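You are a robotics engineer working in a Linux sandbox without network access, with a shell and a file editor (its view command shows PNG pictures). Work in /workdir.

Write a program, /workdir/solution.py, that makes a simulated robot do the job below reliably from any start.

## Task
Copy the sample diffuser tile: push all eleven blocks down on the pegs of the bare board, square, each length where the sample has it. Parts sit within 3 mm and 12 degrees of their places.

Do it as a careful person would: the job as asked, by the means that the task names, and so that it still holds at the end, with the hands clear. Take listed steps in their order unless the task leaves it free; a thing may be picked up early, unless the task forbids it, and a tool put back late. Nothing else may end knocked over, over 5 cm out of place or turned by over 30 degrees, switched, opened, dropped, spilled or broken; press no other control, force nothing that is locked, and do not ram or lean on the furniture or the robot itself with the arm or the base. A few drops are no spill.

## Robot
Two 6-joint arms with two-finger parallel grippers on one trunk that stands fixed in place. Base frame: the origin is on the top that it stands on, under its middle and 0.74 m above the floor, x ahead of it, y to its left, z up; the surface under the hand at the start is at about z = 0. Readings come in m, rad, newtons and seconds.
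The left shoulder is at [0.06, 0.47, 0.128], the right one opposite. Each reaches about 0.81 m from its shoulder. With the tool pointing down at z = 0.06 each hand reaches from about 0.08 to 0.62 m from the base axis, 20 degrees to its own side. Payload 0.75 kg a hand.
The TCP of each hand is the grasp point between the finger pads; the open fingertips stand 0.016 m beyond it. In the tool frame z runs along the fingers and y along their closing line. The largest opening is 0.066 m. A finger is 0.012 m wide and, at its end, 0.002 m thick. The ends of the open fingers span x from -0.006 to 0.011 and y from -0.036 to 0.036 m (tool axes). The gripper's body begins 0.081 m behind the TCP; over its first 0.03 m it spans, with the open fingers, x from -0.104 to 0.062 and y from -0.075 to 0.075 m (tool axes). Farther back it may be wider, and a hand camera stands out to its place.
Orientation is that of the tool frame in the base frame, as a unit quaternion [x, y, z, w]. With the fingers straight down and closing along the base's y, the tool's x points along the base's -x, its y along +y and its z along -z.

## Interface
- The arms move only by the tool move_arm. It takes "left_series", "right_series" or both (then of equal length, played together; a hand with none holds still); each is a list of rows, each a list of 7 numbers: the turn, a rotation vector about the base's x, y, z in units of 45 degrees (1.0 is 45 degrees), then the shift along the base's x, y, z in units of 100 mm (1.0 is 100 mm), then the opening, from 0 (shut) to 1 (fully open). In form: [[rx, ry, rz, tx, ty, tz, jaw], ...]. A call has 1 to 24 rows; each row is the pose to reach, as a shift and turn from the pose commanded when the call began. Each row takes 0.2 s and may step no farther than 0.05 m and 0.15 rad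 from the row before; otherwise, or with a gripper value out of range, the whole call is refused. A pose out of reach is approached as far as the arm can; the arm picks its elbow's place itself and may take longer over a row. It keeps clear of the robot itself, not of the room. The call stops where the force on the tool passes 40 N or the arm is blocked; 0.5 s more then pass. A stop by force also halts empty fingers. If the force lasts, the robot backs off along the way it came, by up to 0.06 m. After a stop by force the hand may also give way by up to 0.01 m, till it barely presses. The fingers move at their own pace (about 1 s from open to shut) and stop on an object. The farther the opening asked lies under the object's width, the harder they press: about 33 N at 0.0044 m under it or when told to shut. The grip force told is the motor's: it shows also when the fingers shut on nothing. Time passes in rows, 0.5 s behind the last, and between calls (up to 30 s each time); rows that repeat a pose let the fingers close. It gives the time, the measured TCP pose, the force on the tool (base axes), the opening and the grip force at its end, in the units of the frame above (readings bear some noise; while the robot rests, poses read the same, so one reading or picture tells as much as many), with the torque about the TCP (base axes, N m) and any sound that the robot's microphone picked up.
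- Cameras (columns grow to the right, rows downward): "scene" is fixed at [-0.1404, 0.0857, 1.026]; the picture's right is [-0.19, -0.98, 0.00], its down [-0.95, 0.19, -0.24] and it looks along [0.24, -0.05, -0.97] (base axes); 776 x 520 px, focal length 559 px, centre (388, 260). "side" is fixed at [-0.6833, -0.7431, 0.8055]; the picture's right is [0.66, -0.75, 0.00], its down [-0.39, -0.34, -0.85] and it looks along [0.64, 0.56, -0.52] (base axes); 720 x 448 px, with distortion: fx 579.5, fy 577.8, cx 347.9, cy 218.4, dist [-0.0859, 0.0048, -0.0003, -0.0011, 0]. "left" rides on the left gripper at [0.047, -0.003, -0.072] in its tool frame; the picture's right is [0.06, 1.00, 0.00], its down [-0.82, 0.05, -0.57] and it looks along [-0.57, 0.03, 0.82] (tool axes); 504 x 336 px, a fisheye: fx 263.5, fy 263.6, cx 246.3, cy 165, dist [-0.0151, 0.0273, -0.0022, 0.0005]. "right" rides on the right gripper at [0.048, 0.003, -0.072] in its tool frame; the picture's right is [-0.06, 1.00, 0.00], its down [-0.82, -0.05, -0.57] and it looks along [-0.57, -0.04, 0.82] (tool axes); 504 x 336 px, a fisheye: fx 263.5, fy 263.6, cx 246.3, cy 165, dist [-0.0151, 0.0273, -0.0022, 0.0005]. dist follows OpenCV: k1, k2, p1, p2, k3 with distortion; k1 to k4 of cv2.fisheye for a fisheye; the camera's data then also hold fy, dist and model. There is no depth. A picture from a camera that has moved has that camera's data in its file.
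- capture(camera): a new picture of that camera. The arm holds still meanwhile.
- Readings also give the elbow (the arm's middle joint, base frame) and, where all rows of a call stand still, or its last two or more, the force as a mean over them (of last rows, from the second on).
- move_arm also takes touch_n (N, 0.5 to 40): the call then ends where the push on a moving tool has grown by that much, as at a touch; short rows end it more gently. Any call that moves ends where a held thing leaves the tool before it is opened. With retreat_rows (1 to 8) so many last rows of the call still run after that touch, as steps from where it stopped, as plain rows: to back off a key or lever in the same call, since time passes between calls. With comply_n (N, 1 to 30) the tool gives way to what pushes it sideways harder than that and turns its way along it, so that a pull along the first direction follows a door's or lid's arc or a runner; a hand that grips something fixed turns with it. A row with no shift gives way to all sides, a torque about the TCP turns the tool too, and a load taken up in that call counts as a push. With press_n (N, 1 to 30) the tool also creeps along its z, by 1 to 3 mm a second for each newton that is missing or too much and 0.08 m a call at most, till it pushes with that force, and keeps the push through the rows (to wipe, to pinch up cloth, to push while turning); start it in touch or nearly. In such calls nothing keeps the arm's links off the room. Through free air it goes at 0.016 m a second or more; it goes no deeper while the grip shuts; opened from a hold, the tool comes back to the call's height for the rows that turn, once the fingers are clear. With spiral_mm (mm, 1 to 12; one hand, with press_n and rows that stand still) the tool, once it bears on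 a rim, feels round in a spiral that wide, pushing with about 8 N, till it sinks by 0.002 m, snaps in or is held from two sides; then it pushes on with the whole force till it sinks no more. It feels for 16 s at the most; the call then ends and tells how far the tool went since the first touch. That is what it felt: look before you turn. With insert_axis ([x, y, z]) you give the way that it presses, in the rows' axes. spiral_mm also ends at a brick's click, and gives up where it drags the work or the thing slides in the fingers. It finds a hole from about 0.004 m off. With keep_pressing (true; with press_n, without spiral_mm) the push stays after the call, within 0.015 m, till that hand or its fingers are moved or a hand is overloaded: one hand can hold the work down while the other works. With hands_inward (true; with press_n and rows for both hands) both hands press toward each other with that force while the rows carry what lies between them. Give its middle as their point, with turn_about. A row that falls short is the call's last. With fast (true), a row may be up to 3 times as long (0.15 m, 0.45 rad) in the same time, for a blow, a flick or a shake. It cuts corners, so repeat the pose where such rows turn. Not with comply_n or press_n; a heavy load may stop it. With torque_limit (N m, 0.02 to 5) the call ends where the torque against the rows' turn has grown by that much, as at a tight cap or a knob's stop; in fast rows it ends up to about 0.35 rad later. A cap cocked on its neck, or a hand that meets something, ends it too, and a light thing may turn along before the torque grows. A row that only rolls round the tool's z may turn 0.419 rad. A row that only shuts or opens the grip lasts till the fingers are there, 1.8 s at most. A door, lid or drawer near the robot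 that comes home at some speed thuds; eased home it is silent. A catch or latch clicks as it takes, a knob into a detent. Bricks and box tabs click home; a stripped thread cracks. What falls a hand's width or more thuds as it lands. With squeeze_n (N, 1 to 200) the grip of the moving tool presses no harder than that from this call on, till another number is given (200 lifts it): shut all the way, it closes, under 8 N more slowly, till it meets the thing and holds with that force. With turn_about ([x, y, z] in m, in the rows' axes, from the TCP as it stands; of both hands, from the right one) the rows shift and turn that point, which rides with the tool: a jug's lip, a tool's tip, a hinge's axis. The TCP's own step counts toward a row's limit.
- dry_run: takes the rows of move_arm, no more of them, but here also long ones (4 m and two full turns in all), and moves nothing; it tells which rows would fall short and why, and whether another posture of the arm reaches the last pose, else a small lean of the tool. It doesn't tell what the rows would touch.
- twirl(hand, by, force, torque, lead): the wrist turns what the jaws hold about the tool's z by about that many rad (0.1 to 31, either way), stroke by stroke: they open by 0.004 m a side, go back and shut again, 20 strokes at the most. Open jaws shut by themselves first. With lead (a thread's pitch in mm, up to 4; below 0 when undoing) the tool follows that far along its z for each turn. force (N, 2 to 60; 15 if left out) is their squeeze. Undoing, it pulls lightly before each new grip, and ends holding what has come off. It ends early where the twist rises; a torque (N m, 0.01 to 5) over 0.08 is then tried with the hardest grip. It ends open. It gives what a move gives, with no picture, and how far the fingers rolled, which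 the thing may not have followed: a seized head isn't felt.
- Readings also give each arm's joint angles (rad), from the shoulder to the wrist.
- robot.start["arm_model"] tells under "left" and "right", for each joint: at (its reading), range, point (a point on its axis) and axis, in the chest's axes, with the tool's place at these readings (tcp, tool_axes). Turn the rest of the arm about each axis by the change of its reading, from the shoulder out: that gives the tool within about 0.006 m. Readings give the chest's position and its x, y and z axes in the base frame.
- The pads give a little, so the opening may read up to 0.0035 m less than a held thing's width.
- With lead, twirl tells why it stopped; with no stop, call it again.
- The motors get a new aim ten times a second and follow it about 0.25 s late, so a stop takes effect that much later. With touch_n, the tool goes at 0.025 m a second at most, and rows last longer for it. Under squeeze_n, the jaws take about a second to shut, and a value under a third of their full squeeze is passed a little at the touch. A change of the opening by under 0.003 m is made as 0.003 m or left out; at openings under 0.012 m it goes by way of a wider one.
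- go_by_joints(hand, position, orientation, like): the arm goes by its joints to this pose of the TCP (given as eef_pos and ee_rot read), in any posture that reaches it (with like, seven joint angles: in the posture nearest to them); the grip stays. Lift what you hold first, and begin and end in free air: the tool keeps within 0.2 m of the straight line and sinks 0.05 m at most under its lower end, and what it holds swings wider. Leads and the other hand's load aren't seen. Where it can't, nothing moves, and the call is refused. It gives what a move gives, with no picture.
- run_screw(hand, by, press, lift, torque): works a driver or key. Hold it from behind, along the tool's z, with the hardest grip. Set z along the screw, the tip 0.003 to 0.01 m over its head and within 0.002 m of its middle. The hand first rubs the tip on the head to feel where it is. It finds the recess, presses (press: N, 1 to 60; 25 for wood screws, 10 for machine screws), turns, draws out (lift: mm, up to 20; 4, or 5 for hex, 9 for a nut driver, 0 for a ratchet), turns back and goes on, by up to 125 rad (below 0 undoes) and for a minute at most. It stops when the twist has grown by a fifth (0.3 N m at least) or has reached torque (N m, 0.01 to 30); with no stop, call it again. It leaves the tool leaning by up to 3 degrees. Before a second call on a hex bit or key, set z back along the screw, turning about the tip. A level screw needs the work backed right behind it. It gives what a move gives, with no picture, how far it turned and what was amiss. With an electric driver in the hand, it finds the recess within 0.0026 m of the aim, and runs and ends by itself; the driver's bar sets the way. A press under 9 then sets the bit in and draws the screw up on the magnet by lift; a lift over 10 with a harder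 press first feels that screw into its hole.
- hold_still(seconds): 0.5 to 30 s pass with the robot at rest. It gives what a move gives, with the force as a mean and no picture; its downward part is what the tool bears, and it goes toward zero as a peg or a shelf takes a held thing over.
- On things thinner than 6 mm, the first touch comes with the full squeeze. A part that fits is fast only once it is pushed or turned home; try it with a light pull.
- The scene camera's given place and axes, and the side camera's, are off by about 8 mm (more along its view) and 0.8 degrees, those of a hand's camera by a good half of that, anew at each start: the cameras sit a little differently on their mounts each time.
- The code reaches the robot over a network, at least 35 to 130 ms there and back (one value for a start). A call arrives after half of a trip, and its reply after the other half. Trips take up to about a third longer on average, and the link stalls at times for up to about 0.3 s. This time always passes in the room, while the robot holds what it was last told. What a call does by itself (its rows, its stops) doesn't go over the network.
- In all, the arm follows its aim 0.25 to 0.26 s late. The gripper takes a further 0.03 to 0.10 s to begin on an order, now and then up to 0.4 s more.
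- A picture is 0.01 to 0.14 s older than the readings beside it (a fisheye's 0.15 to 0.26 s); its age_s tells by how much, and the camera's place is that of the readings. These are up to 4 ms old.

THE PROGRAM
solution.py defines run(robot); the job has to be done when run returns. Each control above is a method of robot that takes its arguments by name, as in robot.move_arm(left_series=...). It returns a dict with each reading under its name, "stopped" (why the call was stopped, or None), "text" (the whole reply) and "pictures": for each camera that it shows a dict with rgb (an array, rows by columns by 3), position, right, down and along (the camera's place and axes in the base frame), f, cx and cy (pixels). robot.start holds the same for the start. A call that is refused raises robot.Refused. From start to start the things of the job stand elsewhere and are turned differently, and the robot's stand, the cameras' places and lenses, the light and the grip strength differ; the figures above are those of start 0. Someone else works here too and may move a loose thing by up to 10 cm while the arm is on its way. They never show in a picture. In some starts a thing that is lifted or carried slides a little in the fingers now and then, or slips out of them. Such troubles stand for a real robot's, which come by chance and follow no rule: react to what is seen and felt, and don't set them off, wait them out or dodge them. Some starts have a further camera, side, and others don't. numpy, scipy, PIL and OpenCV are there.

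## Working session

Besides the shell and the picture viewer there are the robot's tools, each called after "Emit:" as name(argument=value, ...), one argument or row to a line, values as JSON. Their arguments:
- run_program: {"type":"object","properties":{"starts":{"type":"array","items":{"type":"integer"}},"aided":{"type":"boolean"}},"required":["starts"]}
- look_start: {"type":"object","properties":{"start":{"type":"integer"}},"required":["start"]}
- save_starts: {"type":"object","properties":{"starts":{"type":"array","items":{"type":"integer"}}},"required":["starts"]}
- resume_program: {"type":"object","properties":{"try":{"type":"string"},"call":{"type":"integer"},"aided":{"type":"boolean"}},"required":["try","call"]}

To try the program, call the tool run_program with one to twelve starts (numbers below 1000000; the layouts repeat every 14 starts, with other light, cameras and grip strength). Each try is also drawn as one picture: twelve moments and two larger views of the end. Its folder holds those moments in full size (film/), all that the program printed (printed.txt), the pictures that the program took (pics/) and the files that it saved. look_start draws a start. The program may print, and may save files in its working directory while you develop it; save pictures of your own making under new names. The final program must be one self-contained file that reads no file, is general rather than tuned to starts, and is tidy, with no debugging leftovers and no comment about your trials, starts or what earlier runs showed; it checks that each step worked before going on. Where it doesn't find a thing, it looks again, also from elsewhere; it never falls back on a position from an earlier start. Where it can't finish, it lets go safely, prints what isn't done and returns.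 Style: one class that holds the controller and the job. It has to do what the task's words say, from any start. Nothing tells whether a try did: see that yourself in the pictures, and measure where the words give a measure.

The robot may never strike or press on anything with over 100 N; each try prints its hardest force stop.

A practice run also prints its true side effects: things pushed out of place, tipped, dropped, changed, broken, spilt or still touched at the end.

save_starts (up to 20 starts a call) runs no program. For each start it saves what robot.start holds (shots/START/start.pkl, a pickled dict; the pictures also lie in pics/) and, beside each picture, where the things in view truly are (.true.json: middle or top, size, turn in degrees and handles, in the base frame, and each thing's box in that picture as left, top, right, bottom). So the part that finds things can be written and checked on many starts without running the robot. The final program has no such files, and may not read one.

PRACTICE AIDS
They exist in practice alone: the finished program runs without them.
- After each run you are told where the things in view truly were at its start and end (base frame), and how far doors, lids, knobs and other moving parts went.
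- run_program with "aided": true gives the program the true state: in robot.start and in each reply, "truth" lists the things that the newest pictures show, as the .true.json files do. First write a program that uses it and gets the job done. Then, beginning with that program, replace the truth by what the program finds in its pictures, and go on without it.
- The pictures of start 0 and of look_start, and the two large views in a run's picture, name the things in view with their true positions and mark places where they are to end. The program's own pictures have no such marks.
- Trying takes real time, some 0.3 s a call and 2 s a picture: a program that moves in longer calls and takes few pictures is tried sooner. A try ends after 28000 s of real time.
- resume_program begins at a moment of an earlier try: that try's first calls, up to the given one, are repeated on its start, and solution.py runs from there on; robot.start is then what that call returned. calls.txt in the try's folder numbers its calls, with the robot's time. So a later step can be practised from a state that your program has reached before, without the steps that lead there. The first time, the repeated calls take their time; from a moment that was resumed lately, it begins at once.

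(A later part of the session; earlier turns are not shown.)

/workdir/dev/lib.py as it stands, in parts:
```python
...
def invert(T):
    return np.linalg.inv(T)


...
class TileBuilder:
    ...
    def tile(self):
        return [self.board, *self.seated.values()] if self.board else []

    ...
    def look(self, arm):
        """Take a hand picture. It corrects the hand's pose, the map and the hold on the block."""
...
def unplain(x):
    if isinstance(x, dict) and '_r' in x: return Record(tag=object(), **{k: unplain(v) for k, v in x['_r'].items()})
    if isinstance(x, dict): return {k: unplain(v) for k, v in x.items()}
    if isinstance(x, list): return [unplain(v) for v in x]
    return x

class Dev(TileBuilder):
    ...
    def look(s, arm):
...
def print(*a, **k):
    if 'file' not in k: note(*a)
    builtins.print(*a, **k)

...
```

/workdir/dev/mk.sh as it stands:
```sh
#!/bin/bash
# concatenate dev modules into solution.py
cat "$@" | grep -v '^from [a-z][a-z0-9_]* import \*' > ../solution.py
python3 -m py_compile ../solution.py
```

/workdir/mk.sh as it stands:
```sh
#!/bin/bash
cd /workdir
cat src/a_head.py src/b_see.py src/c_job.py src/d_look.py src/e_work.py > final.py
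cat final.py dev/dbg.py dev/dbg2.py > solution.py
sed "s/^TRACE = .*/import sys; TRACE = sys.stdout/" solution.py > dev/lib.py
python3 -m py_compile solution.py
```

```bash
cd /workdir; cat src/c_job.py src/d_look.py
```

```text
# --------------------------------------------------------------------------------------------- the robot

class TileBuilder:
    """The controller of both arms and the job. A step that fails raises RuntimeError and is tried anew."""

    def __init__(self, robot):
        self.robot = robot
        self.arms = [self.make_arm('left', 1), self.make_arm('right', -1)]
        self.take_readings(robot.start)
        self.scene = Record(T=camera_pose(robot.start['pictures']['scene']), white=None)
        self.board = None
        self.pattern, self.seated = {}, {}  # by cell: the length that belongs there, the block that is there
        self.loose, self.scenery = [], []

    def make_arm(self, name, side):
        start = self.robot.start
        model, chest = start['arm_model'][name], frame(start['chest axes'], start['chest position'])
        at, limits, points, axes = (np.array(model[key])[JOINTS] for key in ('at', 'range', 'point', 'axis'))
        home = chest @ frame(model['tool_axes'], model['tcp'])
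        mount = invert(home) @ camera_pose(start['pictures'][name])
        return Record(name=name, side=side, at=at, limits=limits, points=apply(chest, points), home=home,
                      axes=axes @ chest[:3, :3].T / np.linalg.norm(axes, axis=1, keepdims=True),
                      told_mount=mount, mount=None, white=None, jaw=1.0, held=None, grip=None, origin=None,
                      aim=at, friction=np.c_[SAG, PLAY], sightings=[],
                      doubt=np.array([np.diag([0.008 ** 2, (0.3 * play) ** 2]) for play in PLAY]))

    # ----------------------------------------------------------------------------------------- moving

    def take_readings(self, reply):
        for arm in self.arms:
            arm.q = np.array(reply[arm.name + '_joint angles'])[JOINTS]
            arm.opening = reply[arm.name + '_gripper_width']
            arm.force = np.array(reply[arm.name + '_contact_force'])

    def misreading(self, arm, q):
        """By how much the true joint angles exceed their readings near q, as the pictures have shown."""
        if not arm.sightings:
            return 0 * q
        places, errors = (np.array(column) for column in zip(*arm.sightings))
        apart = (((np.vstack([q, places[-1]])[:, None] - places) * (1, 1, 1, 1, 1, 0.3)) ** 2).sum(2)
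        weights = 1 / (apart + 0.2 ** 2) ** 2
        usual = weights @ errors / weights.sum(1, keepdims=True)
        return usual[:-1] + (errors[-1] - usual[-1]) * np.exp(-apart[:-1, -1:] / 0.4 ** 2)

    def joints(self, arm):
        return arm.q + self.misreading(arm, arm.q[None])[0]

    def tool(self, arm):
        """Where the tool truly is."""
        return forward(arm, self.joints(arm)[None])[0][0]

    def rows(self, arm, aims):
        poses = forward(arm, np.vstack([arm.aim, aims]))[0]
        change = gap(poses[1:], poses[0])
        rows = np.c_[change[:, 3:] / (np.pi / 4), 10 * change[:, :3], np.full(len(change), arm.jaw)]
        return {arm.name + '_series': rows.tolist()}

    def play(self, arm, aims, **options):
        """Command a series of joint aims. Returns whether the series ran to its end."""
        poses = forward(arm, np.vstack([arm.aim, aims]))[0]
        counts = 1 + (strides(gap(poses[1:], poses[:-1])) / 1.4).astype(int)
        aims = np.concatenate([np.linspace(a, b, n + 1)[1:] for a, b, n in zip([arm.aim, *aims], aims, counts)])
        for first in range(0, len(aims), 24):
            reply = self.robot.move_arm(**self.rows(arm, aims[first:first + 24]), **options)
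            self.take_readings(reply)
            arm.aim = aims[first:first + 24][-1]
            whole = not reply['stopped'] and 'out of reach' not in reply['text']
            if options or not whole:
                self.reset_aim(arm)
            if arm.held and arm.opening < 0.8 * SIDE:
                self.loose.append(arm.held)
                arm.held = None
                raise RuntimeError('the block slipped out of the hand')
            if not whole:
                return False
        return True

    def reset_aim(self, arm):
        """Command a known pose that keeps the arm where it is, for the rows that follow to count from."""
        for arm.aim in (arm.q + arm.friction[:, 0], arm.q):
            T = forward(arm, arm.aim[None])[0][0]
            try:
                return self.take_readings(self.robot.go_by_joints(
                    hand=arm.name, position=T[:3, 3].tolist(), like=np.insert(arm.aim, 2, 0).tolist(),
                    orientation=Rotation.from_matrix(T[:3, :3]).as_quat().tolist()))
            except self.robot.Refused:
                arm.doubt[:, 0, 0] += PLAY ** 2

    def follow(self, arm, path, free=True):
        """Take the joint readings along a path, aiming beyond it by the lag that friction causes."""
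        lag, way, aims = arm.aim - arm.q, np.zeros(6), []
        for step, q in zip(np.diff(np.vstack([arm.q, path]), axis=0), path):
            moving = np.minimum(np.abs(step) / 0.001, 1)
            way += moving * (np.sign(step) - way)
            lag = lag + moving * (arm.friction[:, 0] + np.sign(step) * arm.friction[:, 1] - lag)
            aims.append(q + lag)
        arm.doubt[:, 0, 0] += (0.01 * np.linalg.norm(path[-1] - arm.q)) ** 2 + (0.2 * SCATTER) ** 2
        if not self.play(arm, np.array(aims + aims[-1:])):
            raise RuntimeError(f'the {arm.name} arm was stopped on its way')
        for j in np.flatnonzero(free & (np.abs(way) > 0.9)):
            h = np.array([1, way[j]])
            gain = arm.doubt[j] @ h / (h @ arm.doubt[j] @ h + SCATTER[j] ** 2)
            arm.friction[j] += gain * (arm.aim[j] - arm.q[j] - h @ arm.friction[j])
            arm.doubt[j] -= np.outer(gain, h @ arm.doubt[j])
        arm.friction[:, 1] = np.clip(arm.friction[:, 1], 0.4 * PLAY, 2 * PLAY)

    def readings_for(self, arm, poses):
        """The joint readings that put the true tool at these poses, in steps as short as rows."""
        poses = in_steps(np.concatenate([self.tool(arm)[None], poses]))
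        path = [self.joints(arm)]
        for T in poses:
            q, reached = inverse(arm, T[None], path[-1])
            if not reached[0]:
                raise RuntimeError(f'the way is out of reach of the {arm.name} arm')
            path.append(q[0])
        return path[1:] - self.misreading(arm, np.array(path[1:]))

    def glide(self, arm, *poses):
        self.follow(arm, self.readings_for(arm, np.array(poses)))

    def nudge(self, arm, goal, point, slack, free=True):
        """A small move toward a tool pose, by just those joints that gain more than their scatter costs.

        The slack tells what errors matter, in the turn and in the place of the given point.
        """
        (T,), (J,) = forward(arm, self.joints(arm)[None])
        lever, wanted = point - T[:3, 3], gap(goal, T)
        J[:3] += np.cross(J[3:].T, lever).T
        wanted[:3] += np.cross(wanted[3:], lever)
        J, wanted = J / slack[:, None], wanted / slack
        steps = []
        for used in itertools.product((0, 1), repeat=6):
            step = np.linalg.lstsq(J * used, wanted, rcond=None)[0]
            steps.append((((J @ step - wanted) ** 2).sum() + ((J * used * SCATTER) ** 2).sum(), step))
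        step = min(steps[1:], key=lambda pair: pair[0])[1]
        count = 1 + int(np.abs(step).max() / 0.04)
        self.follow(arm, arm.q + np.outer(np.arange(1, count + 1) / count, step), free)

    def set_opening(self, arm, opening):
        arm.jaw = opening / FULL_OPENING
        self.play(arm, np.array([arm.aim] * 3))

    def bodies(self):
        return self.tile() + self.loose + self.scenery

    def tile(self):
        return [self.board, *self.seated.values()] if self.board else []

    def route(self, arm, start, goal, load=None, without=None, clearance=0.018):
        """Tool poses from start to goal that pass round the mast and low over all else, with a load."""
        ends = inverse(arm, np.array([start, goal]))[0]
        points = gripper_points(FULL_OPENING)
        if load is not None:
            points = np.concatenate([points, load])
        along = np.linspace(0, 1, 41)[:, None]
        poses = forward(arm, ends[0] + along * (ends[1] - ends[0]))[0]
        straight = start[:3, 3] + along * (goal[:3, 3] - start[:3, 3])
        away = straight * (1, 1, 0) + (0.03, 0, 0)
        for bulge in (0, 0.03, 0.06, 0.1):
            poses[:, :3, 3] = straight + bulge * np.sin(np.pi * along) * away / np.linalg.norm(
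                away, axis=1, keepdims=True)
            room = mast_distance(apply(poses, points)).min(1)
            if room.min() >= min(room[0], room[-1], 0.07) - 0.003:
                break
        places = apply(poses, points)
        lack = (relief([b for b in self.bodies() if b is not without], clearance)(places) - places[..., 2]).max(1)
        needed = maximum_filter1d(poses[:, 2, 3] + lack + clearance, 5)
        height = np.maximum(poses[:, 2, 3], needed)
        poses[:, 2, 3] = np.minimum(np.maximum.accumulate(height), np.maximum.accumulate(height[::-1])[::-1])
        return np.concatenate([poses, [goal]])

    def travel(self, arm, goal):
        load = apply(arm.grip @ invert(arm.held.T), corners(arm.held)) if arm.held else None
        self.glide(arm, *self.route(arm, self.tool(arm), goal, load))

    def make_way(self, arm=None):
        """Park the arms other than this one."""
        for other in self.arms:
            if other is not arm and np.linalg.norm(gap(rest_pose(other), self.tool(other))[:3]) > 0.05:
                self.travel(other, rest_pose(other))

    # ---------------------------------------------------------------------------------------- looking

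    def capture(self, camera):
        return self.robot.capture(camera=camera)['pictures'][camera]

    def locate(self, view, doubt, reaches, slide):
        """Fit the camera and the map to a picture; if they match badly, begin again from the best slide."""
        tile, bodies = self.tile(), self.tile() + self.loose
        groups = [([body], middle(body), spread(0.0002, yaw=1)) for body in tile[1:]]
        groups += [([body], middle(body), spread(0.003, yaw=4)) for body in self.loose]
        groups += [(tile, middle(self.board), spread(0.001, yaw=0.4)), (None, view.T[:3, 3], doubt)]
        before, camera, best = [body.T for body in bodies], view.T, None
        for wide in (False, True):
            for body, T in zip(bodies, before):
                body.T = T
            view.T = camera
            if wide:
                view.T = invert(best_slide(view, bodies, slide)) @ camera
            edges = fit(view, bodies, groups, (16, 10, 6, 3, 2) if wide else reaches)
            if best is None or share(edges.found) > share(best[0].found) + 0.05:
                best = edges, view.T, [(body.T, body.seen) for body in bodies]
            if share(edges.found) > 0.75:
                break
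        view.edges, view.T, results = best
        view.match = share(view.edges.found)
        view.tile_match = share(view.edges.found[view.edges.owner < len(tile)])
        for body, old, (new, body.seen) in zip(bodies, before, results):
            body.T = new if view.match > 0.45 and (body.seen > 0.55 or body in tile) else old
        for cell, body in self.seated.items():
            body.T = on_table(*apply(self.board.T, CELLS)[cell, :2], yaw_of(body.T)) @ pose(PLATE[2] * UP)

    def look(self, arm):
        """Take a hand picture. It corrects the hand's pose, the map and the hold on the block."""
        picture = self.capture(arm.name)
        if arm.mount is None:
            arm.mount = calibrate_mount([picture, self.robot.start['pictures'][arm.name]], arm.told_mount,
                                        arm.opening)
        whole = make_view(picture, self.tool(arm) @ arm.mount, arm.white)
        arm.white = whole.white
        for side in (1, -1):
            line = finger_line(arm.opening, side, np.arange(0, len(FINGER) - 0.9, 0.25))
            cover(whole, project(picture, apply(invert(arm.mount), line)))
        view = Record(**vars(whole))
        if arm.held:
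            arm.held.T = self.tool(arm) @ arm.grip
            spots = pixels(view, apply(arm.held.T, outline(arm.held, view, 8)[0]))
            cover(view, cv2.convexHull(np.float32(spots))[:, 0])
        moved = np.linalg.norm(arm.q - arm.sightings[-1][0]) if arm.sightings else 1
        doubt = min(1, 0.15 + 2 * moved) * spread(0.01, 0.008, 2.5, 2.5)
        self.locate(view, doubt, (16, 10, 6, 3, 2) if moved > 0.1 else (6, 3, 2), 0.02 if arm.sightings else 0.06)
        view.q = arm.q
        if view.match > 0.45:
            self.note_sighting(arm, view)
        if arm.held:
            whole.T = self.tool(arm) @ arm.mount
            self.measure_hold(arm, whole)
        return view

    def note_sighting(self, arm, view):
        true = inverse(arm, (view.T @ invert(arm.mount))[None], view.q)[0][0]
        arm.sightings = [old for old in arm.sightings if np.linalg.norm(old[0] - view.q) > 0.1]
        arm.sightings.append((view.q, true - view.q))

    def measure_hold(self, arm, view):
        """Find how the held block sits in the fingers, also after it has slid."""
        tool, body = self.tool(arm), arm.held
        others = [Record(**vars(other)) for other in self.tile() + self.loose]
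        pads, results = apply(tool, [PAD * UP])[0], []
        for doubt, reaches in ((1, (5, 3, 2)), (5, (20, 12, 6, 3, 2))):
            body.T = tool @ arm.grip
            fit(view, others + [body], [([body], pads, doubt * spread(0.001, 0.001, 1, 1))], reaches)
            results.append((body.seen, body.T))
            if body.seen > 0.8:
                break
        body.seen, body.T = max(results, key=lambda pair: pair[0])
        if body.seen > 0.5:
            arm.grip = invert(tool) @ body.T

    def overview(self):
        """The scene camera's view, with the arms out of the way."""
        self.make_way()
        view = make_view(self.capture('scene'), self.scene.T, self.scene.white)
        self.scene.white = view.white
        return view

    def take_stock(self, view):
        """Strike blocks off the map where a picture shows bare table, and add those that it shows anew."""
        self.loose = [body for body in self.loose if rim_votes(view, body, 0.006).mean() > -0.3]
        found = [(score, block(kind, T)) for kind in self.lacking()
                 for score, T in footprints(view, kind, (SIDE, SIDE, LENGTH[kind]), self.bodies(), 6) if score > 0.7]
        for _, body in sorted(found, key=lambda pair: -pair[0]):
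            if body.kind in self.lacking() and vacant(middle(body), self.bodies(), 0.014):
                fit(view, self.tile() + self.loose + [body], [([body], middle(body), spread(0.004, yaw=15))],
                    (8, 4, 2, 2))
                if body.seen > 0.6 and rim_votes(view, body, 0.005).mean() > 0.3:
                    self.loose.append(body)

    def lacking(self):
        """The lengths of which fewer blocks are known than the sample has."""
        known = [body.kind for body in self.loose + list(self.seated.values()) + [arm.held for arm in self.arms]
                 if body]
        return [kind for kind in LENGTH if known.count(kind) < list(self.pattern.values()).count(kind)
                or not self.pattern]

    def search(self):
        """Look for blocks from close by, first where the mast's head hides the table."""
        for (x, y, yaw), arm in itertools.product(((0.06, 0.29, -90), (0.2, 0.3, -60), (0.22, 0.2, 150),
                                                   (0.2, 0.3, 20)), self.arms[::-1]):
            if not self.lacking():
                return
            self.make_way(arm)
            self.travel(arm, pose((x, y * arm.side, 0.24), yaw * arm.side * DEGREE * UP) @ DOWN)
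            self.take_stock(self.look(arm))

    def survey(self):
        """Map the board, the blocks and the things about them, and read the sample."""
        overview = self.overview()
        score, T = footprints(overview, 'beige', PLATE, [], 1, 0.003)[0]
        if score < 0.6:
            raise RuntimeError('the bare board is not to be seen')
        self.board, self.loose = box('beige', PLATE, T), []
        fit(overview, [self.board], [([self.board], middle(self.board), spread(0.005, yaw=5))])
        sample_tile = find_sample(overview, [self.board])
        self.scenery = sample_tile + find_sign(overview, [body.kind for body in sample_tile[1:]],
                                               [self.board] + sample_tile)
        score, T = footprints(overview, 'card', CARTON, self.bodies(), 1, 0.005)[0]
        if score > 0.6:
            self.scenery.append(box('card', CARTON, T))
        self.take_stock(overview)

        self.board.pegs = list(range(len(CELLS)))
        views, shade = [], np.zeros(len(CELLS))
        for arm in self.arms:
            self.make_way(arm)
            self.travel(arm, pose(self.board.T[:3, 3] + (-0.01, 0.03 * arm.side, 0.2), (0, 12 * DEGREE, 0)) @ DOWN)
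            views.append(self.look(arm))
            if views[-1].match < 0.45:
                raise RuntimeError('the hand does not see the board')
            shade += peg_shade(views[-1], self.board)
        self.board.pegs.remove(shade.argmin())

        for view in [overview] + views:
            fit(view, sample_tile, [(None, middle(sample_tile[0]), spread(0.005, 0.002, 0.3, 2))])
        kinds = [body.kind for body in read_tile([overview] + views, sample_tile[0].T)[1][1:]]
        if LENGTH[kinds[shade.argmin()]] > LENGTH[kinds[::-1][shade.argmin()]]:
            kinds.reverse()
        self.pattern = {cell: kinds[cell] for cell in self.board.pegs}
        self.centre_map(views)
        self.search()

    def centre_map(self, views):
        """Shift the map, which the scene camera drew, to where the hands place it on average."""
        errors = [gap(forward(arm, view.q[None])[0][0], view.T @ invert(arm.mount))[:3]
                  for arm, view in zip(self.arms, views)]
        shift = pose(np.mean(errors, 0) * (1, 1, 0))
        for thing in self.bodies() + views + [self.scene]:
            thing.T = shift @ thing.T
        for arm, view in zip(self.arms, views):
            self.note_sighting(arm, view)

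    def find_board(self, view):
        """Fit the map to a scene picture; if the board has been moved, find it again."""
        self.locate(view, spread(0.005, 0.005, 0.5, 0.5), (8, 4, 2), 0.02)
        if view.tile_match > 0.6:
            self.scene.T = view.T
            return
        view.T, tile, results = self.scene.T, self.tile(), []
        before = [invert(self.board.T) @ body.T for body in tile]
        yaw = yaw_of(self.board.T)
        for _, T in [(0, self.board.T)] + footprints(view, 'kit', PLATE, self.scenery, 2, 0.004):
            T = on_table(*T[:2, 3], yaw + wrapped(yaw_of(T) - yaw))
            for body, local in zip(tile, before):
                body.T = T @ local
            slide = best_slide(view, tile, 0.036, 25)
            for body in tile:
                body.T = slide @ body.T
            edges = fit(view, tile, [(tile, middle(self.board), spread(0.01, yaw=8))])
            results.append((share(edges.found), self.board.T))
        match, T = max(results, key=lambda pair: pair[0])
        for body, local in zip(tile, before):
            body.T = T @ local
        if match < 0.45:
            raise RuntimeError('the board is not to be seen')
```

```bash
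cd /workdir; cat src/e_work.py; cat dev/dbg.py dev/dbg2.py
```

```text
    # --------------------------------------------------------------------------------------- planning

    def rate(self, arm, poses, others, margin, lift):
        """What speaks against each tool pose; infinite if it is out of reach or too near to something."""
        q, reached = inverse(arm, poses)
        high, reached_high = inverse(arm, raised(poses, lift), q)
        points = apply(poses, gripper_points(OPENING))
        tight, roomy = ((points[..., 2] - relief(others, room)(points)).min(1) for room in (margin, margin + 0.008))
        mast = np.minimum(*[mast_distance(points + height * UP).min(1) for height in (0, lift)])
        cost = (4 * np.maximum(0.8 - np.minimum(q[:, 2], high[:, 2]), 0) + 100 * np.maximum(0.05 - mast, 0)
                + 200 * np.clip(0.008 - roomy, 0, 0.01) + 0.2 * np.abs(q[:, 5]))
        return np.where(reached & reached_high & (tight > 0.002) & (mast > 0.005), cost, np.inf)

    def moves(self, body, targets):
        """For each target pose of a block, the ways to get it there, cheapest first."""
        others = [other for other in self.bodies() if other is not body]
        lift = max([LENGTH[other.kind] for other in self.seated.values()] + [0.03]) + 0.02
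        ways = [[] for _ in targets]
        for arm, (pitch, cost) in itertools.product(self.arms, PITCHES):
            holds = hold_on(body.kind, pitch)
            picks = self.rate(arm, body.T @ holds, others, 0.005, 0.07)
            places = self.rate(arm, (targets[:, None] @ holds).reshape(-1, 4, 4), others, 0.001, lift).reshape(-1, 4)
            for n, i, j in np.argwhere(np.isfinite(picks[:, None] + places[:, None, :])):
                ways[n].append(Record(cost=cost + picks[i] + places[n, j], arm=arm, block=body, hold=holds[i],
                                      target=targets[n] @ holds[j] @ invert(holds[i])))
        return [sorted(options, key=lambda move: move.cost) for options in ways]

    def possible(self, move):
        """Whether the robot agrees that it can make the whole move."""
        self.make_way(move.arm)
        arm, here = move.arm, self.tool(move.arm)
        pick, place = move.block.T @ move.hold, move.target @ move.hold
        load = apply(invert(move.hold) @ invert(move.block.T), corners(move.block))
        try:
            path = self.readings_for(arm, np.concatenate([self.route(arm, here, pick, without=move.block),
                                                          self.route(arm, pick, place, load, move.block)]))
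        except RuntimeError:
            return False
        lowest = int(np.linalg.norm(forward(arm, path)[0][:, :3, 3] - pick[:3, 3], axis=1).argmin())
        path = path[np.unique(np.r_[np.linspace(0, len(path) - 1, 23).round().astype(int), lowest])]
        return 'fall short' not in self.robot.dry_run(**self.rows(arm, path + arm.friction[:, 0]))['text']

    def next_move(self):
        """The best move for a block of the shortest length that is still to be seated, and its cell."""
        kind = min((kind for cell, kind in self.pattern.items() if cell not in self.seated), key=LENGTH.get)
        cells = [cell for cell in self.pattern if self.pattern[cell] == kind and cell not in self.seated]
        blocks = [body for body in self.loose if body.kind == kind]
        if not blocks:
            raise RuntimeError(f'no {kind} block is to be seen')
        ways = [self.moves(body, self.board.T @ pose(CELLS[cells])) for body in blocks]
        for _ in range(60):
            costs = np.array([[options[0].cost if options else 99 for options in row] for row in ways])
            i, j = min(zip(*linear_sum_assignment(costs)), key=lambda pair: costs[pair])
            if not ways[i][j]:
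                break
            move = ways[i][j].pop(0)
            if self.possible(move):
                return move, cells[j]
        raise RuntimeError(f'no {kind} block can be brought to its place')

    # ---------------------------------------------------------------------------------------- the job

    def pick(self, arm, body, hold):
        """Grip a block, with the tool at the given pose in the block's frame."""
        arm.jaw = OPENING / FULL_OPENING
        self.travel(arm, raised(body.T @ hold, 0.07))
        for _ in range(8):
            view = self.look(arm)
            if body.seen < 0.45:
                self.loose.remove(body)
                self.take_stock(view)
                raise RuntimeError(f'the {body.kind} block is not where it was')
            goal = body.T @ hold
            error = gap(self.tool(arm), goal)
            off, tilt = np.linalg.norm(error[:2]), np.linalg.norm(error[3:])
            if off < 0.002 and abs(error[2]) < 0.0015 and tilt < 1.5 * DEGREE:
                break
            if error[2] < 0.006:
                self.nudge(arm, goal, goal[:3, 3], spread(0.001, 0.0007, 0.7, 0.7))
            else:
                ready = error[2] < 0.04 and off < 0.005 and tilt < 4 * DEGREE
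                self.glide(arm, raised(goal, 0 if ready else 0.03))
        if off > 0.005 or abs(error[2]) > 0.004:
            raise RuntimeError(f'the hand does not get round the {body.kind} block')
        self.set_opening(arm, 0)
        if abs(arm.opening - SIDE) > 0.004:
            self.set_opening(arm, OPENING)
            raise RuntimeError(f'the grip on the {body.kind} block failed')
        self.loose.remove(body)
        arm.held, arm.grip, arm.origin = body, invert(self.tool(arm)) @ body.T, body.T

    def let_go(self, arm):
        """Open the fingers and draw them up, off the block."""
        body, arm.held = arm.held, None
        body.T = self.tool(arm) @ arm.grip
        self.set_opening(arm, OPENING)
        self.glide(arm, raised(self.tool(arm), 0.05))

    def put_down(self, arm, target):
        """Stand the held block on the table."""
        self.travel(arm, raised(target, 0.015) @ invert(arm.grip))
        self.look(arm)
        self.follow(arm, self.readings_for(arm, (raised(target, -0.004) @ invert(arm.grip))[None]), free=False)
        body = arm.held
        self.loose.append(body)
        self.let_go(arm)
        body.T = target

    def offset(self, arm, cell):
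        """The held block's place and tilt, and its turn from square, as seen from a cell."""
        T = invert(self.board.T @ pose(CELLS[cell])) @ self.tool(arm) @ arm.grip
        return Record(place=T[:2, 3], height=T[2, 3], tilt=np.linalg.norm(T[:2, 2]), yaw=wrapped(yaw_of(T)), T=T)

    def sight(self, arm, cell):
        """The offset after a new look."""
        if self.look(arm).tile_match < 0.5:
            raise RuntimeError('the board is not where it was')
        return self.offset(arm, cell)

    def steer(self, arm, cell, height, place=(0, 0), free=True):
        """Move the held block's foot to this height and place over a cell, upright and square."""
        now = self.offset(arm, cell)
        goal = self.board.T @ pose(CELLS[cell] + (*place, height), (yaw_of(now.T) - now.yaw) * UP)
        foot = (self.tool(arm) @ arm.grip)[:3, 3]
        self.nudge(arm, goal @ invert(arm.grip), foot, spread(0.0004, 0.001, 0.6, 0.3), free)

    def lower(self, arm, cell):
        """Bring the held block down between its neighbours, lining it up above each, onto its peg."""
        near = [(LENGTH[body.kind], (CELLS[other] - CELLS[cell])[:2]) for other, body in self.seated.items()
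                if np.linalg.norm(CELLS[other] - CELLS[cell]) < 1.6 * SIDE]
        tries, last = 0, None
        for _ in range(50):
            now = self.sight(arm, cell)
            if now.height < PEG_HEIGHT - 0.002:
                return
            gate = max([top for top, _ in near if top < now.height + 0.002] + [PEG_HEIGHT])
            tries, last = (tries + 1 if gate == last else 0), gate
            between = any(top > gate for top, _ in near)
            sides = np.array([np.sign(way) for top, way in near if top >= gate > PEG_HEIGHT] + [(0, 0)])
            place = -0.001 * (sides.max(0) + sides.min(0))
            above = now.height - gate
            if gate == PEG_HEIGHT and above < 0.0005 and tries > 3:
                return
            lined_up = (np.linalg.norm(now.place - place) < 0.001 + 0.0001 * tries
                        and abs(now.yaw) < DEGREE and now.tilt < 1.5 * DEGREE)
            if above > 0.006:
                self.steer(arm, cell, max(now.height - (0.014 if between else 0.06), gate + 0.003), place, not between)
            elif lined_up:
                self.steer(arm, cell, gate - 0.005, place, free=False)
            else:
                self.steer(arm, cell, gate + 0.0025, place, free=above > 0.0005 and not between)
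        raise RuntimeError('the block does not go down between its neighbours')

    def press_home(self, arm, cell):
        """Push the held block down on its peg, feeling for the hole if it stands on the peg's top."""
        for _ in range(4):
            self.lower(arm, cell)
            now = self.offset(arm, cell)
            if now.height > PEG_HEIGHT - 0.002:
                self.play(arm, np.array([arm.aim] * 3), press_n=15, insert_axis=[0, 0, -1], spiral_mm=3)
                now = self.sight(arm, cell)
            if now.height < PEG_HEIGHT - 0.002:
                for push in (0.012, 0.02):
                    self.steer(arm, cell, -push, now.place, free=False)
                    now = self.sight(arm, cell)
                    if now.height < 0.001 and np.linalg.norm(now.place) < 0.003:
                        self.reset_aim(arm)
                        return
            self.steer(arm, cell, PEG_HEIGHT + 0.003, now.place, free=False)
        raise RuntimeError('the block does not go down on its peg')

    def seat(self, arm, cell, target):
        body = arm.held
        top = max([LENGTH[other.kind] for other in self.seated.values()] + [PEG_HEIGHT])
        self.travel(arm, raised(target, top + 0.02) @ invert(arm.grip))
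        self.press_home(arm, cell)
        for _ in range(3):
            if abs(self.offset(arm, cell).yaw) < 0.8 * DEGREE:
                break
            self.steer(arm, cell, 0, self.offset(arm, cell).place, free=False)
            self.look(arm)
        self.seated[cell] = body
        self.board.pegs.remove(cell)
        self.let_go(arm)
        self.look(arm)

    def clear_hands(self):
        """Take the hands from where they start, over the things, to where they hide nothing."""
        for arm in self.arms:
            self.reset_aim(arm)
            here = self.tool(arm)
            way = [pose((0.24, here[1, 3] + 0.03 * arm.side, 0.25)) @ DOWN, rest_pose(arm)]
            lifted = raised(here, max(0.245 - here[2, 3], 0))
            self.glide(arm, *[lifted] * int(inverse(arm, lifted[None])[1][0]), *way)

    def recover(self):
        """Put back what a hand holds, and bring the map up to date."""
        for arm in self.arms:
            if arm.held:
                self.put_down(arm, arm.origin)
        view = self.overview()
        self.find_board(view)
        self.take_stock(view)
        self.search()

    def build(self):
        self.clear_hands()
        self.survey()
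        troubles, unsettled = 0, False
        while len(self.seated) < len(self.pattern) and troubles < 6:
            try:
                if unsettled:
                    self.recover()
                unsettled = True
                move, cell = self.next_move()
                self.pick(move.arm, move.block, move.hold)
                self.seat(move.arm, cell, move.target)
                unsettled = False
            except (RuntimeError, self.robot.Refused) as trouble:
                print('Trouble:', trouble)
                troubles += 1
        self.make_way()


def run(robot):
    TileBuilder(robot).build()

# ======================================================================= development only
import copy, pickle, time, traceback
np.set_printoptions(precision=2, suppress=True, linewidth=220)
U = np.array([1e3, 1e3, 1e3, 57.3, 57.3, 57.3])
TRACE = open('trace.txt', 'w')
def note(*a):
    print(*a, file=TRACE, flush=True)

class Proxy:
    def __init__(s, robot):
        s.r = robot; s.start = robot.start; s.Refused = robot.Refused; s.log = [('start', {}, robot.start)]; s.n = 0
        s.truth = robot.start.get('truth')
    def __getattr__(s, name):
        def call(**kw):
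            try:
                rep = getattr(s.r, name)(**kw)
            except s.r.Refused as e:
                note('REFUSED', name, e); raise
            s.n += 1
            s.log.append((name, kw, rep))
            if rep.get('truth'): s.truth = rep['truth']
            if rep.get('stopped'): note(s.n, 'STOPPED', rep['stopped'])
            extra = [l for l in rep['text'].split('\n') if not l.startswith(('clock', 'left_', 'right_', 'chest', 'taken', 'stops so far', 'stopped in', 'truth')) and 'joints allow' not in l and 'every row is in reach' not in l]
            if extra: note(s.n, name, [x[:150] for x in extra])
            return rep
        return call

def true_bodies(truth):
    B = []
    for t in truth:
        if 'board' in t['name']:
            B.insert(0, box('beige', PLATE, on_table(*t['centre'][:2], wrapped(np.radians(t['yaw'] + 90), np.pi))))
        if 'block' in t['name'] and t['tilt'] < 5:
            kind = [k for k, l in LENGTH.items() if abs(l - t['size'][2]) < .002]
            if kind: B.append(block(kind[0], on_table(*t['centre'][:2], np.radians(t['yaw']))))
    return B

def draw(view, bodies, scale=2):
    im = cv2.resize(view.picture['rgb'][..., ::-1], None, fx=scale, fy=scale, interpolation=cv2.INTER_CUBIC)
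    if not bodies: return im
    bodies = [Record(**{**vars(b), 'kind': 'beige' if b.kind == 'card' else b.kind}) for b in bodies]
    v = Record(**vars(view)); e = fit(v, bodies, [(None, v.T[:3, 3], spread())], (2,))
    for p, f in zip(e.spots, e.found):
        cv2.circle(im, tuple(int(x) for x in np.round(((p + .5) * scale - .5) * 16)), 16, (0, 255, 0) if f else (0, 0, 255), -1, cv2.LINE_AA, 4)
    return im

def plain(x):
    if isinstance(x, Record): return {'_r': {k: plain(v) for k, v in vars(x).items() if k != 'tag'}}
    if isinstance(x, dict): return {k: plain(v) for k, v in x.items()}
    if isinstance(x, list): return [plain(v) for v in x]
    return x

def unplain(x):
    if isinstance(x, dict) and '_r' in x: return Record(tag=object(), **{k: unplain(v) for k, v in x['_r'].items()})
    if isinstance(x, dict): return {k: unplain(v) for k, v in x.items()}
    if isinstance(x, list): return [unplain(v) for v in x]
    return x

class Dev(TileBuilder):
    states = {}
    def state(s): return copy.deepcopy(plain({k: v for k, v in vars(s).items() if k not in ('robot', 'cell', 'whole')}))
    def look(s, arm):
        s.states[s.robot.n + 1] = s.state()
        t = time.process_time(); v = super().look(arm); t = time.process_time() - t
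        E = gap(s.tool(arm), forward(arm, arm.q[None])[0][0]) * U
        txt = ''
        if arm.held and getattr(s, 'cell', None) is not None:
            o = s.offset(arm, s.cell)
            txt = 'off %s z %.1f tilt %.1f yaw %.1f | held %.2f foot %s' % (o.place * 1e3, o.height * 1e3, o.tilt * 57.3, o.yaw * 57.3, arm.held.seen, arm.grip[:3, 3] * 1e3)
        elif getattr(s, 'aimed', None):
            b, h = s.aimed; txt = 'pick err %s seen %.2f' % (gap(s.tool(arm), b.T @ h) * U, b.seen)
        note(s.robot.n, arm.name[0], 'm %.2f/%d b%.2f' % (v.match, len(v.edges.found), v.tile_match), 'E', E.round(1), txt, 'F', arm.force.round(), '%.1fs' % t)
        im = draw(v, s.tile() + s.loose)
        if arm.held:
            v2 = Record(**vars(v)); v2.T = s.tool(arm) @ arm.mount
            for p in pixels(v2, apply(s.tool(arm) @ arm.grip, outline(arm.held, v2, 4)[0])):
                cv2.circle(im, tuple(int(x) for x in np.round(((p + .5) * 2 - .5) * 16)), 16, (255, 0, 255), -1, cv2.LINE_AA, 4)
        cv2.imwrite('f%03d.jpg' % s.robot.n, im)
        return v
    def steer(s, arm, cell, height, place=(0, 0), free=True):
        note('    steer %.1f %.1f z %.1f' % (place[0] * 1e3, place[1] * 1e3, height * 1e3)); super().steer(arm, cell, height, place, free)
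    def take_stock(s, view):
        super().take_stock(view)
        note(s.robot.n, 'stock', [(b.kind[:2], *(middle(b) * 1e3).round().astype(int).tolist()) for b in s.loose])
        cv2.imwrite('s%03d.jpg' % s.robot.n, draw(view, s.bodies()))
    def survey(s):
        super().survey()
        note('pattern', ' '.join(s.pattern.get(c, '-')[:2] for c in range(12)), 'scenery', len(s.scenery), 'mounts', [(a.mount - a.told_mount)[:3, 3] * 1e3 for a in s.arms])
    def next_move(s):
        t = time.process_time(); m, c = super().next_move()
        note('== move', m.arm.name, m.block.kind, m.block.T[:2, 3] * 1e3, 'cell', c, 'cost %.1f' % m.cost, 'pitch %.0f' % np.degrees(np.arccos(-m.hold[2, 2])), '%.1fs' % (time.process_time() - t))
        return m, c
    def pick(s, arm, body, hold):
        s.aimed = (body, hold); s.cell = None
        try: super().pick(arm, body, hold)
        finally: s.aimed = None
        note(s.robot.n, 'gripped', arm.opening, s.robot.log[-1][2][arm.name + '_grip_force'])
    def seat(s, arm, cell, *a):
        s.cell = cell; super().seat(arm, cell, *a)
        note(s.robot.n, 'seated', cell, 'seen %.2f' % s.seated[cell].seen, 'friction', arm.friction.T.ravel() * 1e3)

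import builtins
def print(*a, **k):
    if 'file' not in k: note(*a)
    builtins.print(*a, **k)

def run(robot):
    r = Proxy(robot); j = Dev(r)
    try:
        j.build()
    except Exception:
        note(traceback.format_exc()); builtins.print(traceback.format_exc()[-600:])
    finally:
        pickle.dump(dict(log=r.log, states=j.states, end=j.state()), open('log.pkl', 'wb'))
```

```bash
cd /workdir; ls runs | tail -15; cat dev/mont.py; cat dev/ctx.sh; python3 dev/mont.py 021_start5 112 133; cp tmp/m.jpg tmp/m5.jpg; ls -la tmp/m1.jpg
```

```text
018_start14
019_start14
020_start1
020_start14
021_start1
021_start10
021_start2
021_start3
021_start4
021_start5
021_start6
021_start7
021_start8
021_start9
022_start2
import sys,cv2,numpy as np,glob
run=sys.argv[1];ims=[]
for n in sys.argv[2:]:
    f=glob.glob(f'/workdir/runs/{run}/{n}.jpg')+glob.glob(f'/workdir/runs/{run}/f{n:0>3}.jpg')+glob.glob(f'/workdir/runs/{run}/s{n:0>3}.jpg')
    im=cv2.resize(cv2.imread(f[0]),(756,504),interpolation=cv2.INTER_AREA);cv2.putText(im,n,(5,22),0,.8,(0,255,255),2);ims.append(im)
if len(ims)%2: ims.append(0*ims[0])
cv2.imwrite('/workdir/tmp/m.jpg',np.vstack([np.hstack(ims[i:i+2]) for i in range(0,len(ims),2)]),[1,88])
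#!/bin/bash
# ctx.sh RUN N BEFORE : lines before the Nth trouble
f=/workdir/runs/$1/trace.txt; l=$(grep -n "^Trouble" $f | sed -n "$2p" | cut -d: -f1); b=${3:-6}
sed -n "$((l>b?l-b:1)),$((l+${4:-0}))p" $f | cut -c1-${5:-175}
-rw-r--r-- 1 agent agent 66067 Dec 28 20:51 tmp/m1.jpg
```

View /workdir/tmp/m1.jpg

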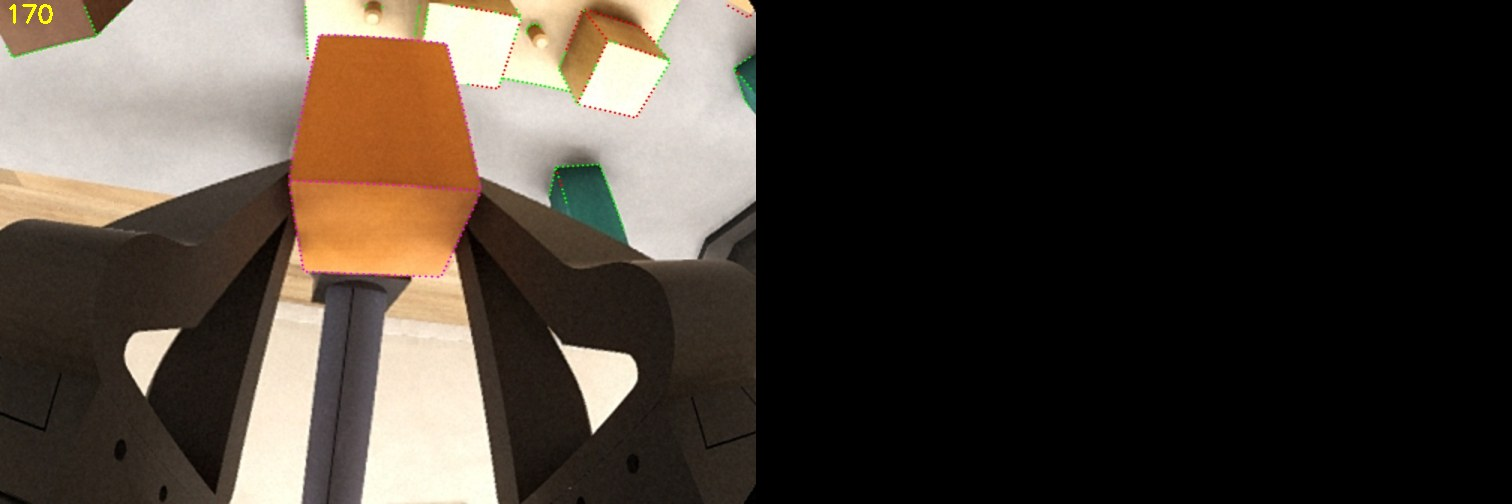

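View /workdir/tmp/m5.jpg

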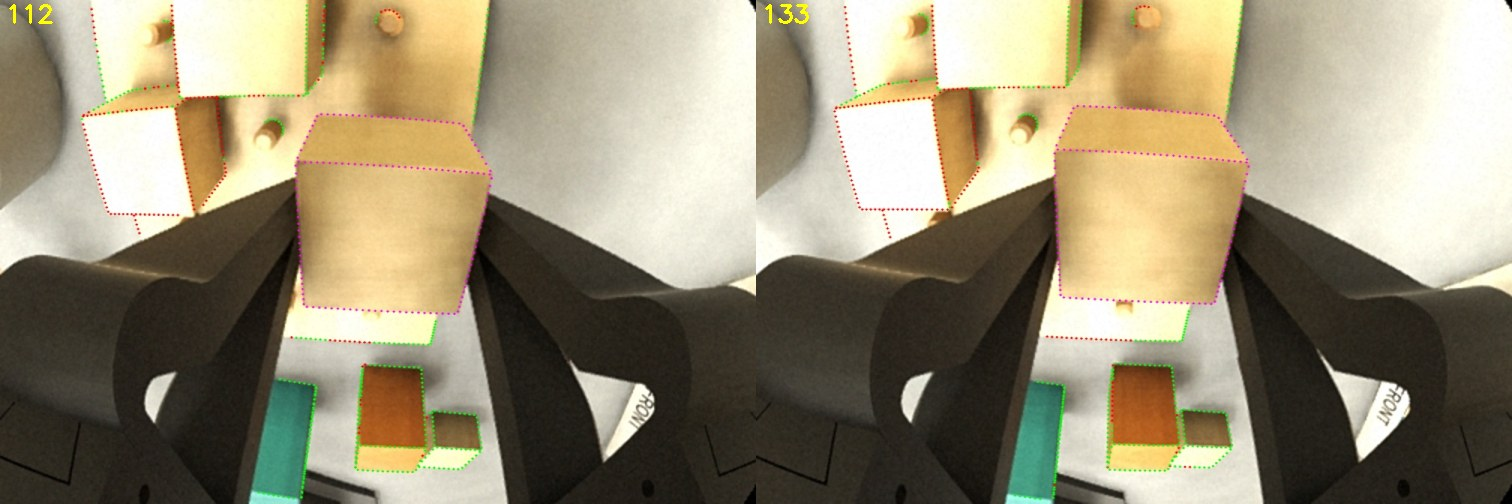

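```bash
cd /workdir; grep -n "^2[01][0-9] " runs/021_start3/trace.txt | cut -c1-190; python3 dev/mont.py 021_start3 212 215 2>&1 | tail -1; ls runs/021_start3 | grep f2
```

```text
155:202 r m 0.77/520 b0.70 E [ 2.5  2.6  8.   4.4  2.4 -0.3] off [5.54 2.87] z 50.2 tilt 0.5 yaw 0.1 | held 0.95 foot [ 0.95 -0.04 23.83] F [-1. -3. -0.] 0.1s
157:204 r m 0.68/333 b0.59 E [ 2.6  3.2  7.9  4.4  2.3 -0.6] off [ 0.2  -1.76] z 13.8 tilt 0.5 yaw -0.1 | held 0.90 foot [ 1.02 -0.02 23.77] F [ 0. -0.  1.] 0.2s
159:206 r m 0.65/324 b0.57 E [ 2.7  3.7  8.1  4.5  2.2 -0.7] off [-1.03 -1.38] z 12.3 tilt 0.2 yaw 0.2 | held 0.89 foot [ 1.02  0.02 23.77] F [ 0. -0.  1.] 0.2s
161:208 r m 0.67/348 b0.59 E [ 3.   2.7  7.   4.2  2.1 -0.8] off [1.33 0.2 ] z 13.4 tilt 0.3 yaw -0.3 | held 0.89 foot [ 0.99  0.   23.81] F [ 0.  3. -1.] 0.2s
163:210 r m 0.62/347 b0.54 E [ 2.6  3.   7.2  4.3  2.1 -0.7] off [-0.1  -0.06] z 13.9 tilt 0.7 yaw -0.1 | held 0.94 foot [ 1.01  0.02 23.79] F [ 1.  2. -1.] 0.2s
165:212 r m 0.65/332 b0.57 E [ 2.9  2.9  7.6  4.4  2.1 -0.6] off [-0.09  0.93] z 11.2 tilt 0.9 yaw 0.0 | held 0.89 foot [ 0.97  0.03 23.8 ] F [-1. -2.  9.] 0.2s
166:213 STOPPED stopped in row 3 (right hand): it sank and bears again, or is held from two sides; the commanded pose is now the measured one
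167:213 move_arm ['the right tool went since the first touch: [0.0008, 0.0048, -0.011]']
168:215 r m 0.35/272 b0.37 E [ 3.4  3.   7.9  4.4  2.  -0.7] off [-1.02  5.45] z -0.2 tilt 0.6 yaw -0.6 | held 0.71 foot [ 0.95  0.05 23.61] F [-1. -2. -1.] 0.2s
f202.jpg
f204.jpg
f206.jpg
f208.jpg
f210.jpg
f212.jpg
f215.jpg
```

View /workdir/tmp/m.jpg

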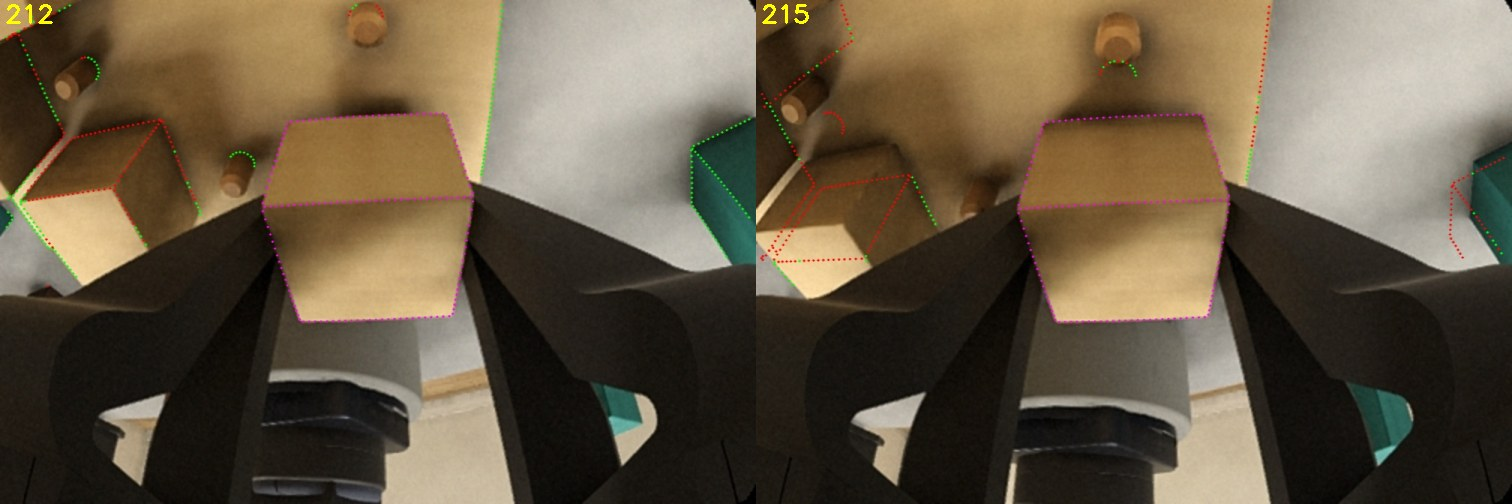

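```bash
cd /workdir; ./mk.sh; cat > dev/replay.py <<'E'
"""replay.py RUNGLOB [every] : redo logged looks with the present code"""
import sys,glob,pickle,os
sys.path.insert(0,'/workdir/dev')
from lib import *
class Fake:
    class Refused(Exception): pass
    def __init__(s,D,n): s.start=D['log'][0][2]; s.rep=D['log'][n][2]
    def capture(s,camera): return s.rep
def restore(D,n,cls=TileBuilder):
    j=cls.__new__(cls); st=unplain(D['states'][n]); st.pop('aimed',None)
    vars(j).update(st); j.robot=Fake(D,n)
    for a in j.arms:
        for k,v in dict(slid=False).items():
            if not hasattr(a,k): setattr(a,k,v)
    arm=[a for a in j.arms if a.name==D['log'][n][1]['camera']][0]
    return j,arm
def load(run): return pickle.load(open(f'/workdir/runs/{run}/log.pkl','rb'))
def one(run,every):
    D=load(run); out=[]
    for n in sorted(D['states'])[2::every]:
        if n>=len(D['log']): continue
        j,arm=restore(D,n); v=j.look(arm)
        out.append((run,n,v.match,v.tile_match,int((v.edges.owner<len(j.tile())).sum()),invert(j.board.T)@v.T,arm.held.seen if arm.held else -1,None if not arm.held else arm.grip.copy()))
    return out
if __name__=='__main__':
    from multiprocessing import Pool
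    cv2.setNumThreads(1)
    runs=[os.path.basename(p) for p in sorted(glob.glob('/workdir/runs/'+sys.argv[1]))]
    with Pool(2) as p: R=sum(p.starmap(one,[(r,int(sys.argv[2])) for r in runs]),[])
    pickle.dump(R,open('/workdir/tmp/%s.pkl'%sys.argv[3],'wb'))
    m=np.array([r[2:5] for r in R]); print(len(R),'match',np.percentile(m[:,0],[0,1,5,25,50]),'tile',np.percentile(m[m[:,2]>60,1],[0,1,5,25,50]))
E
export OMP_NUM_THREADS=1; time python3 dev/replay.py '021*' 2 rp0
```

```text
497 match [0.35 0.65 0.78 0.88 0.92] tile [0.37 0.55 0.75 0.86 0.9 ]
497 match [0.35 0.65 0.78 0.88 0.92] tile [0.37 0.55 0.75 0.86 0.9 ]
real	0m33.071s
user	0m54.154s
sys	0m1.525s
```

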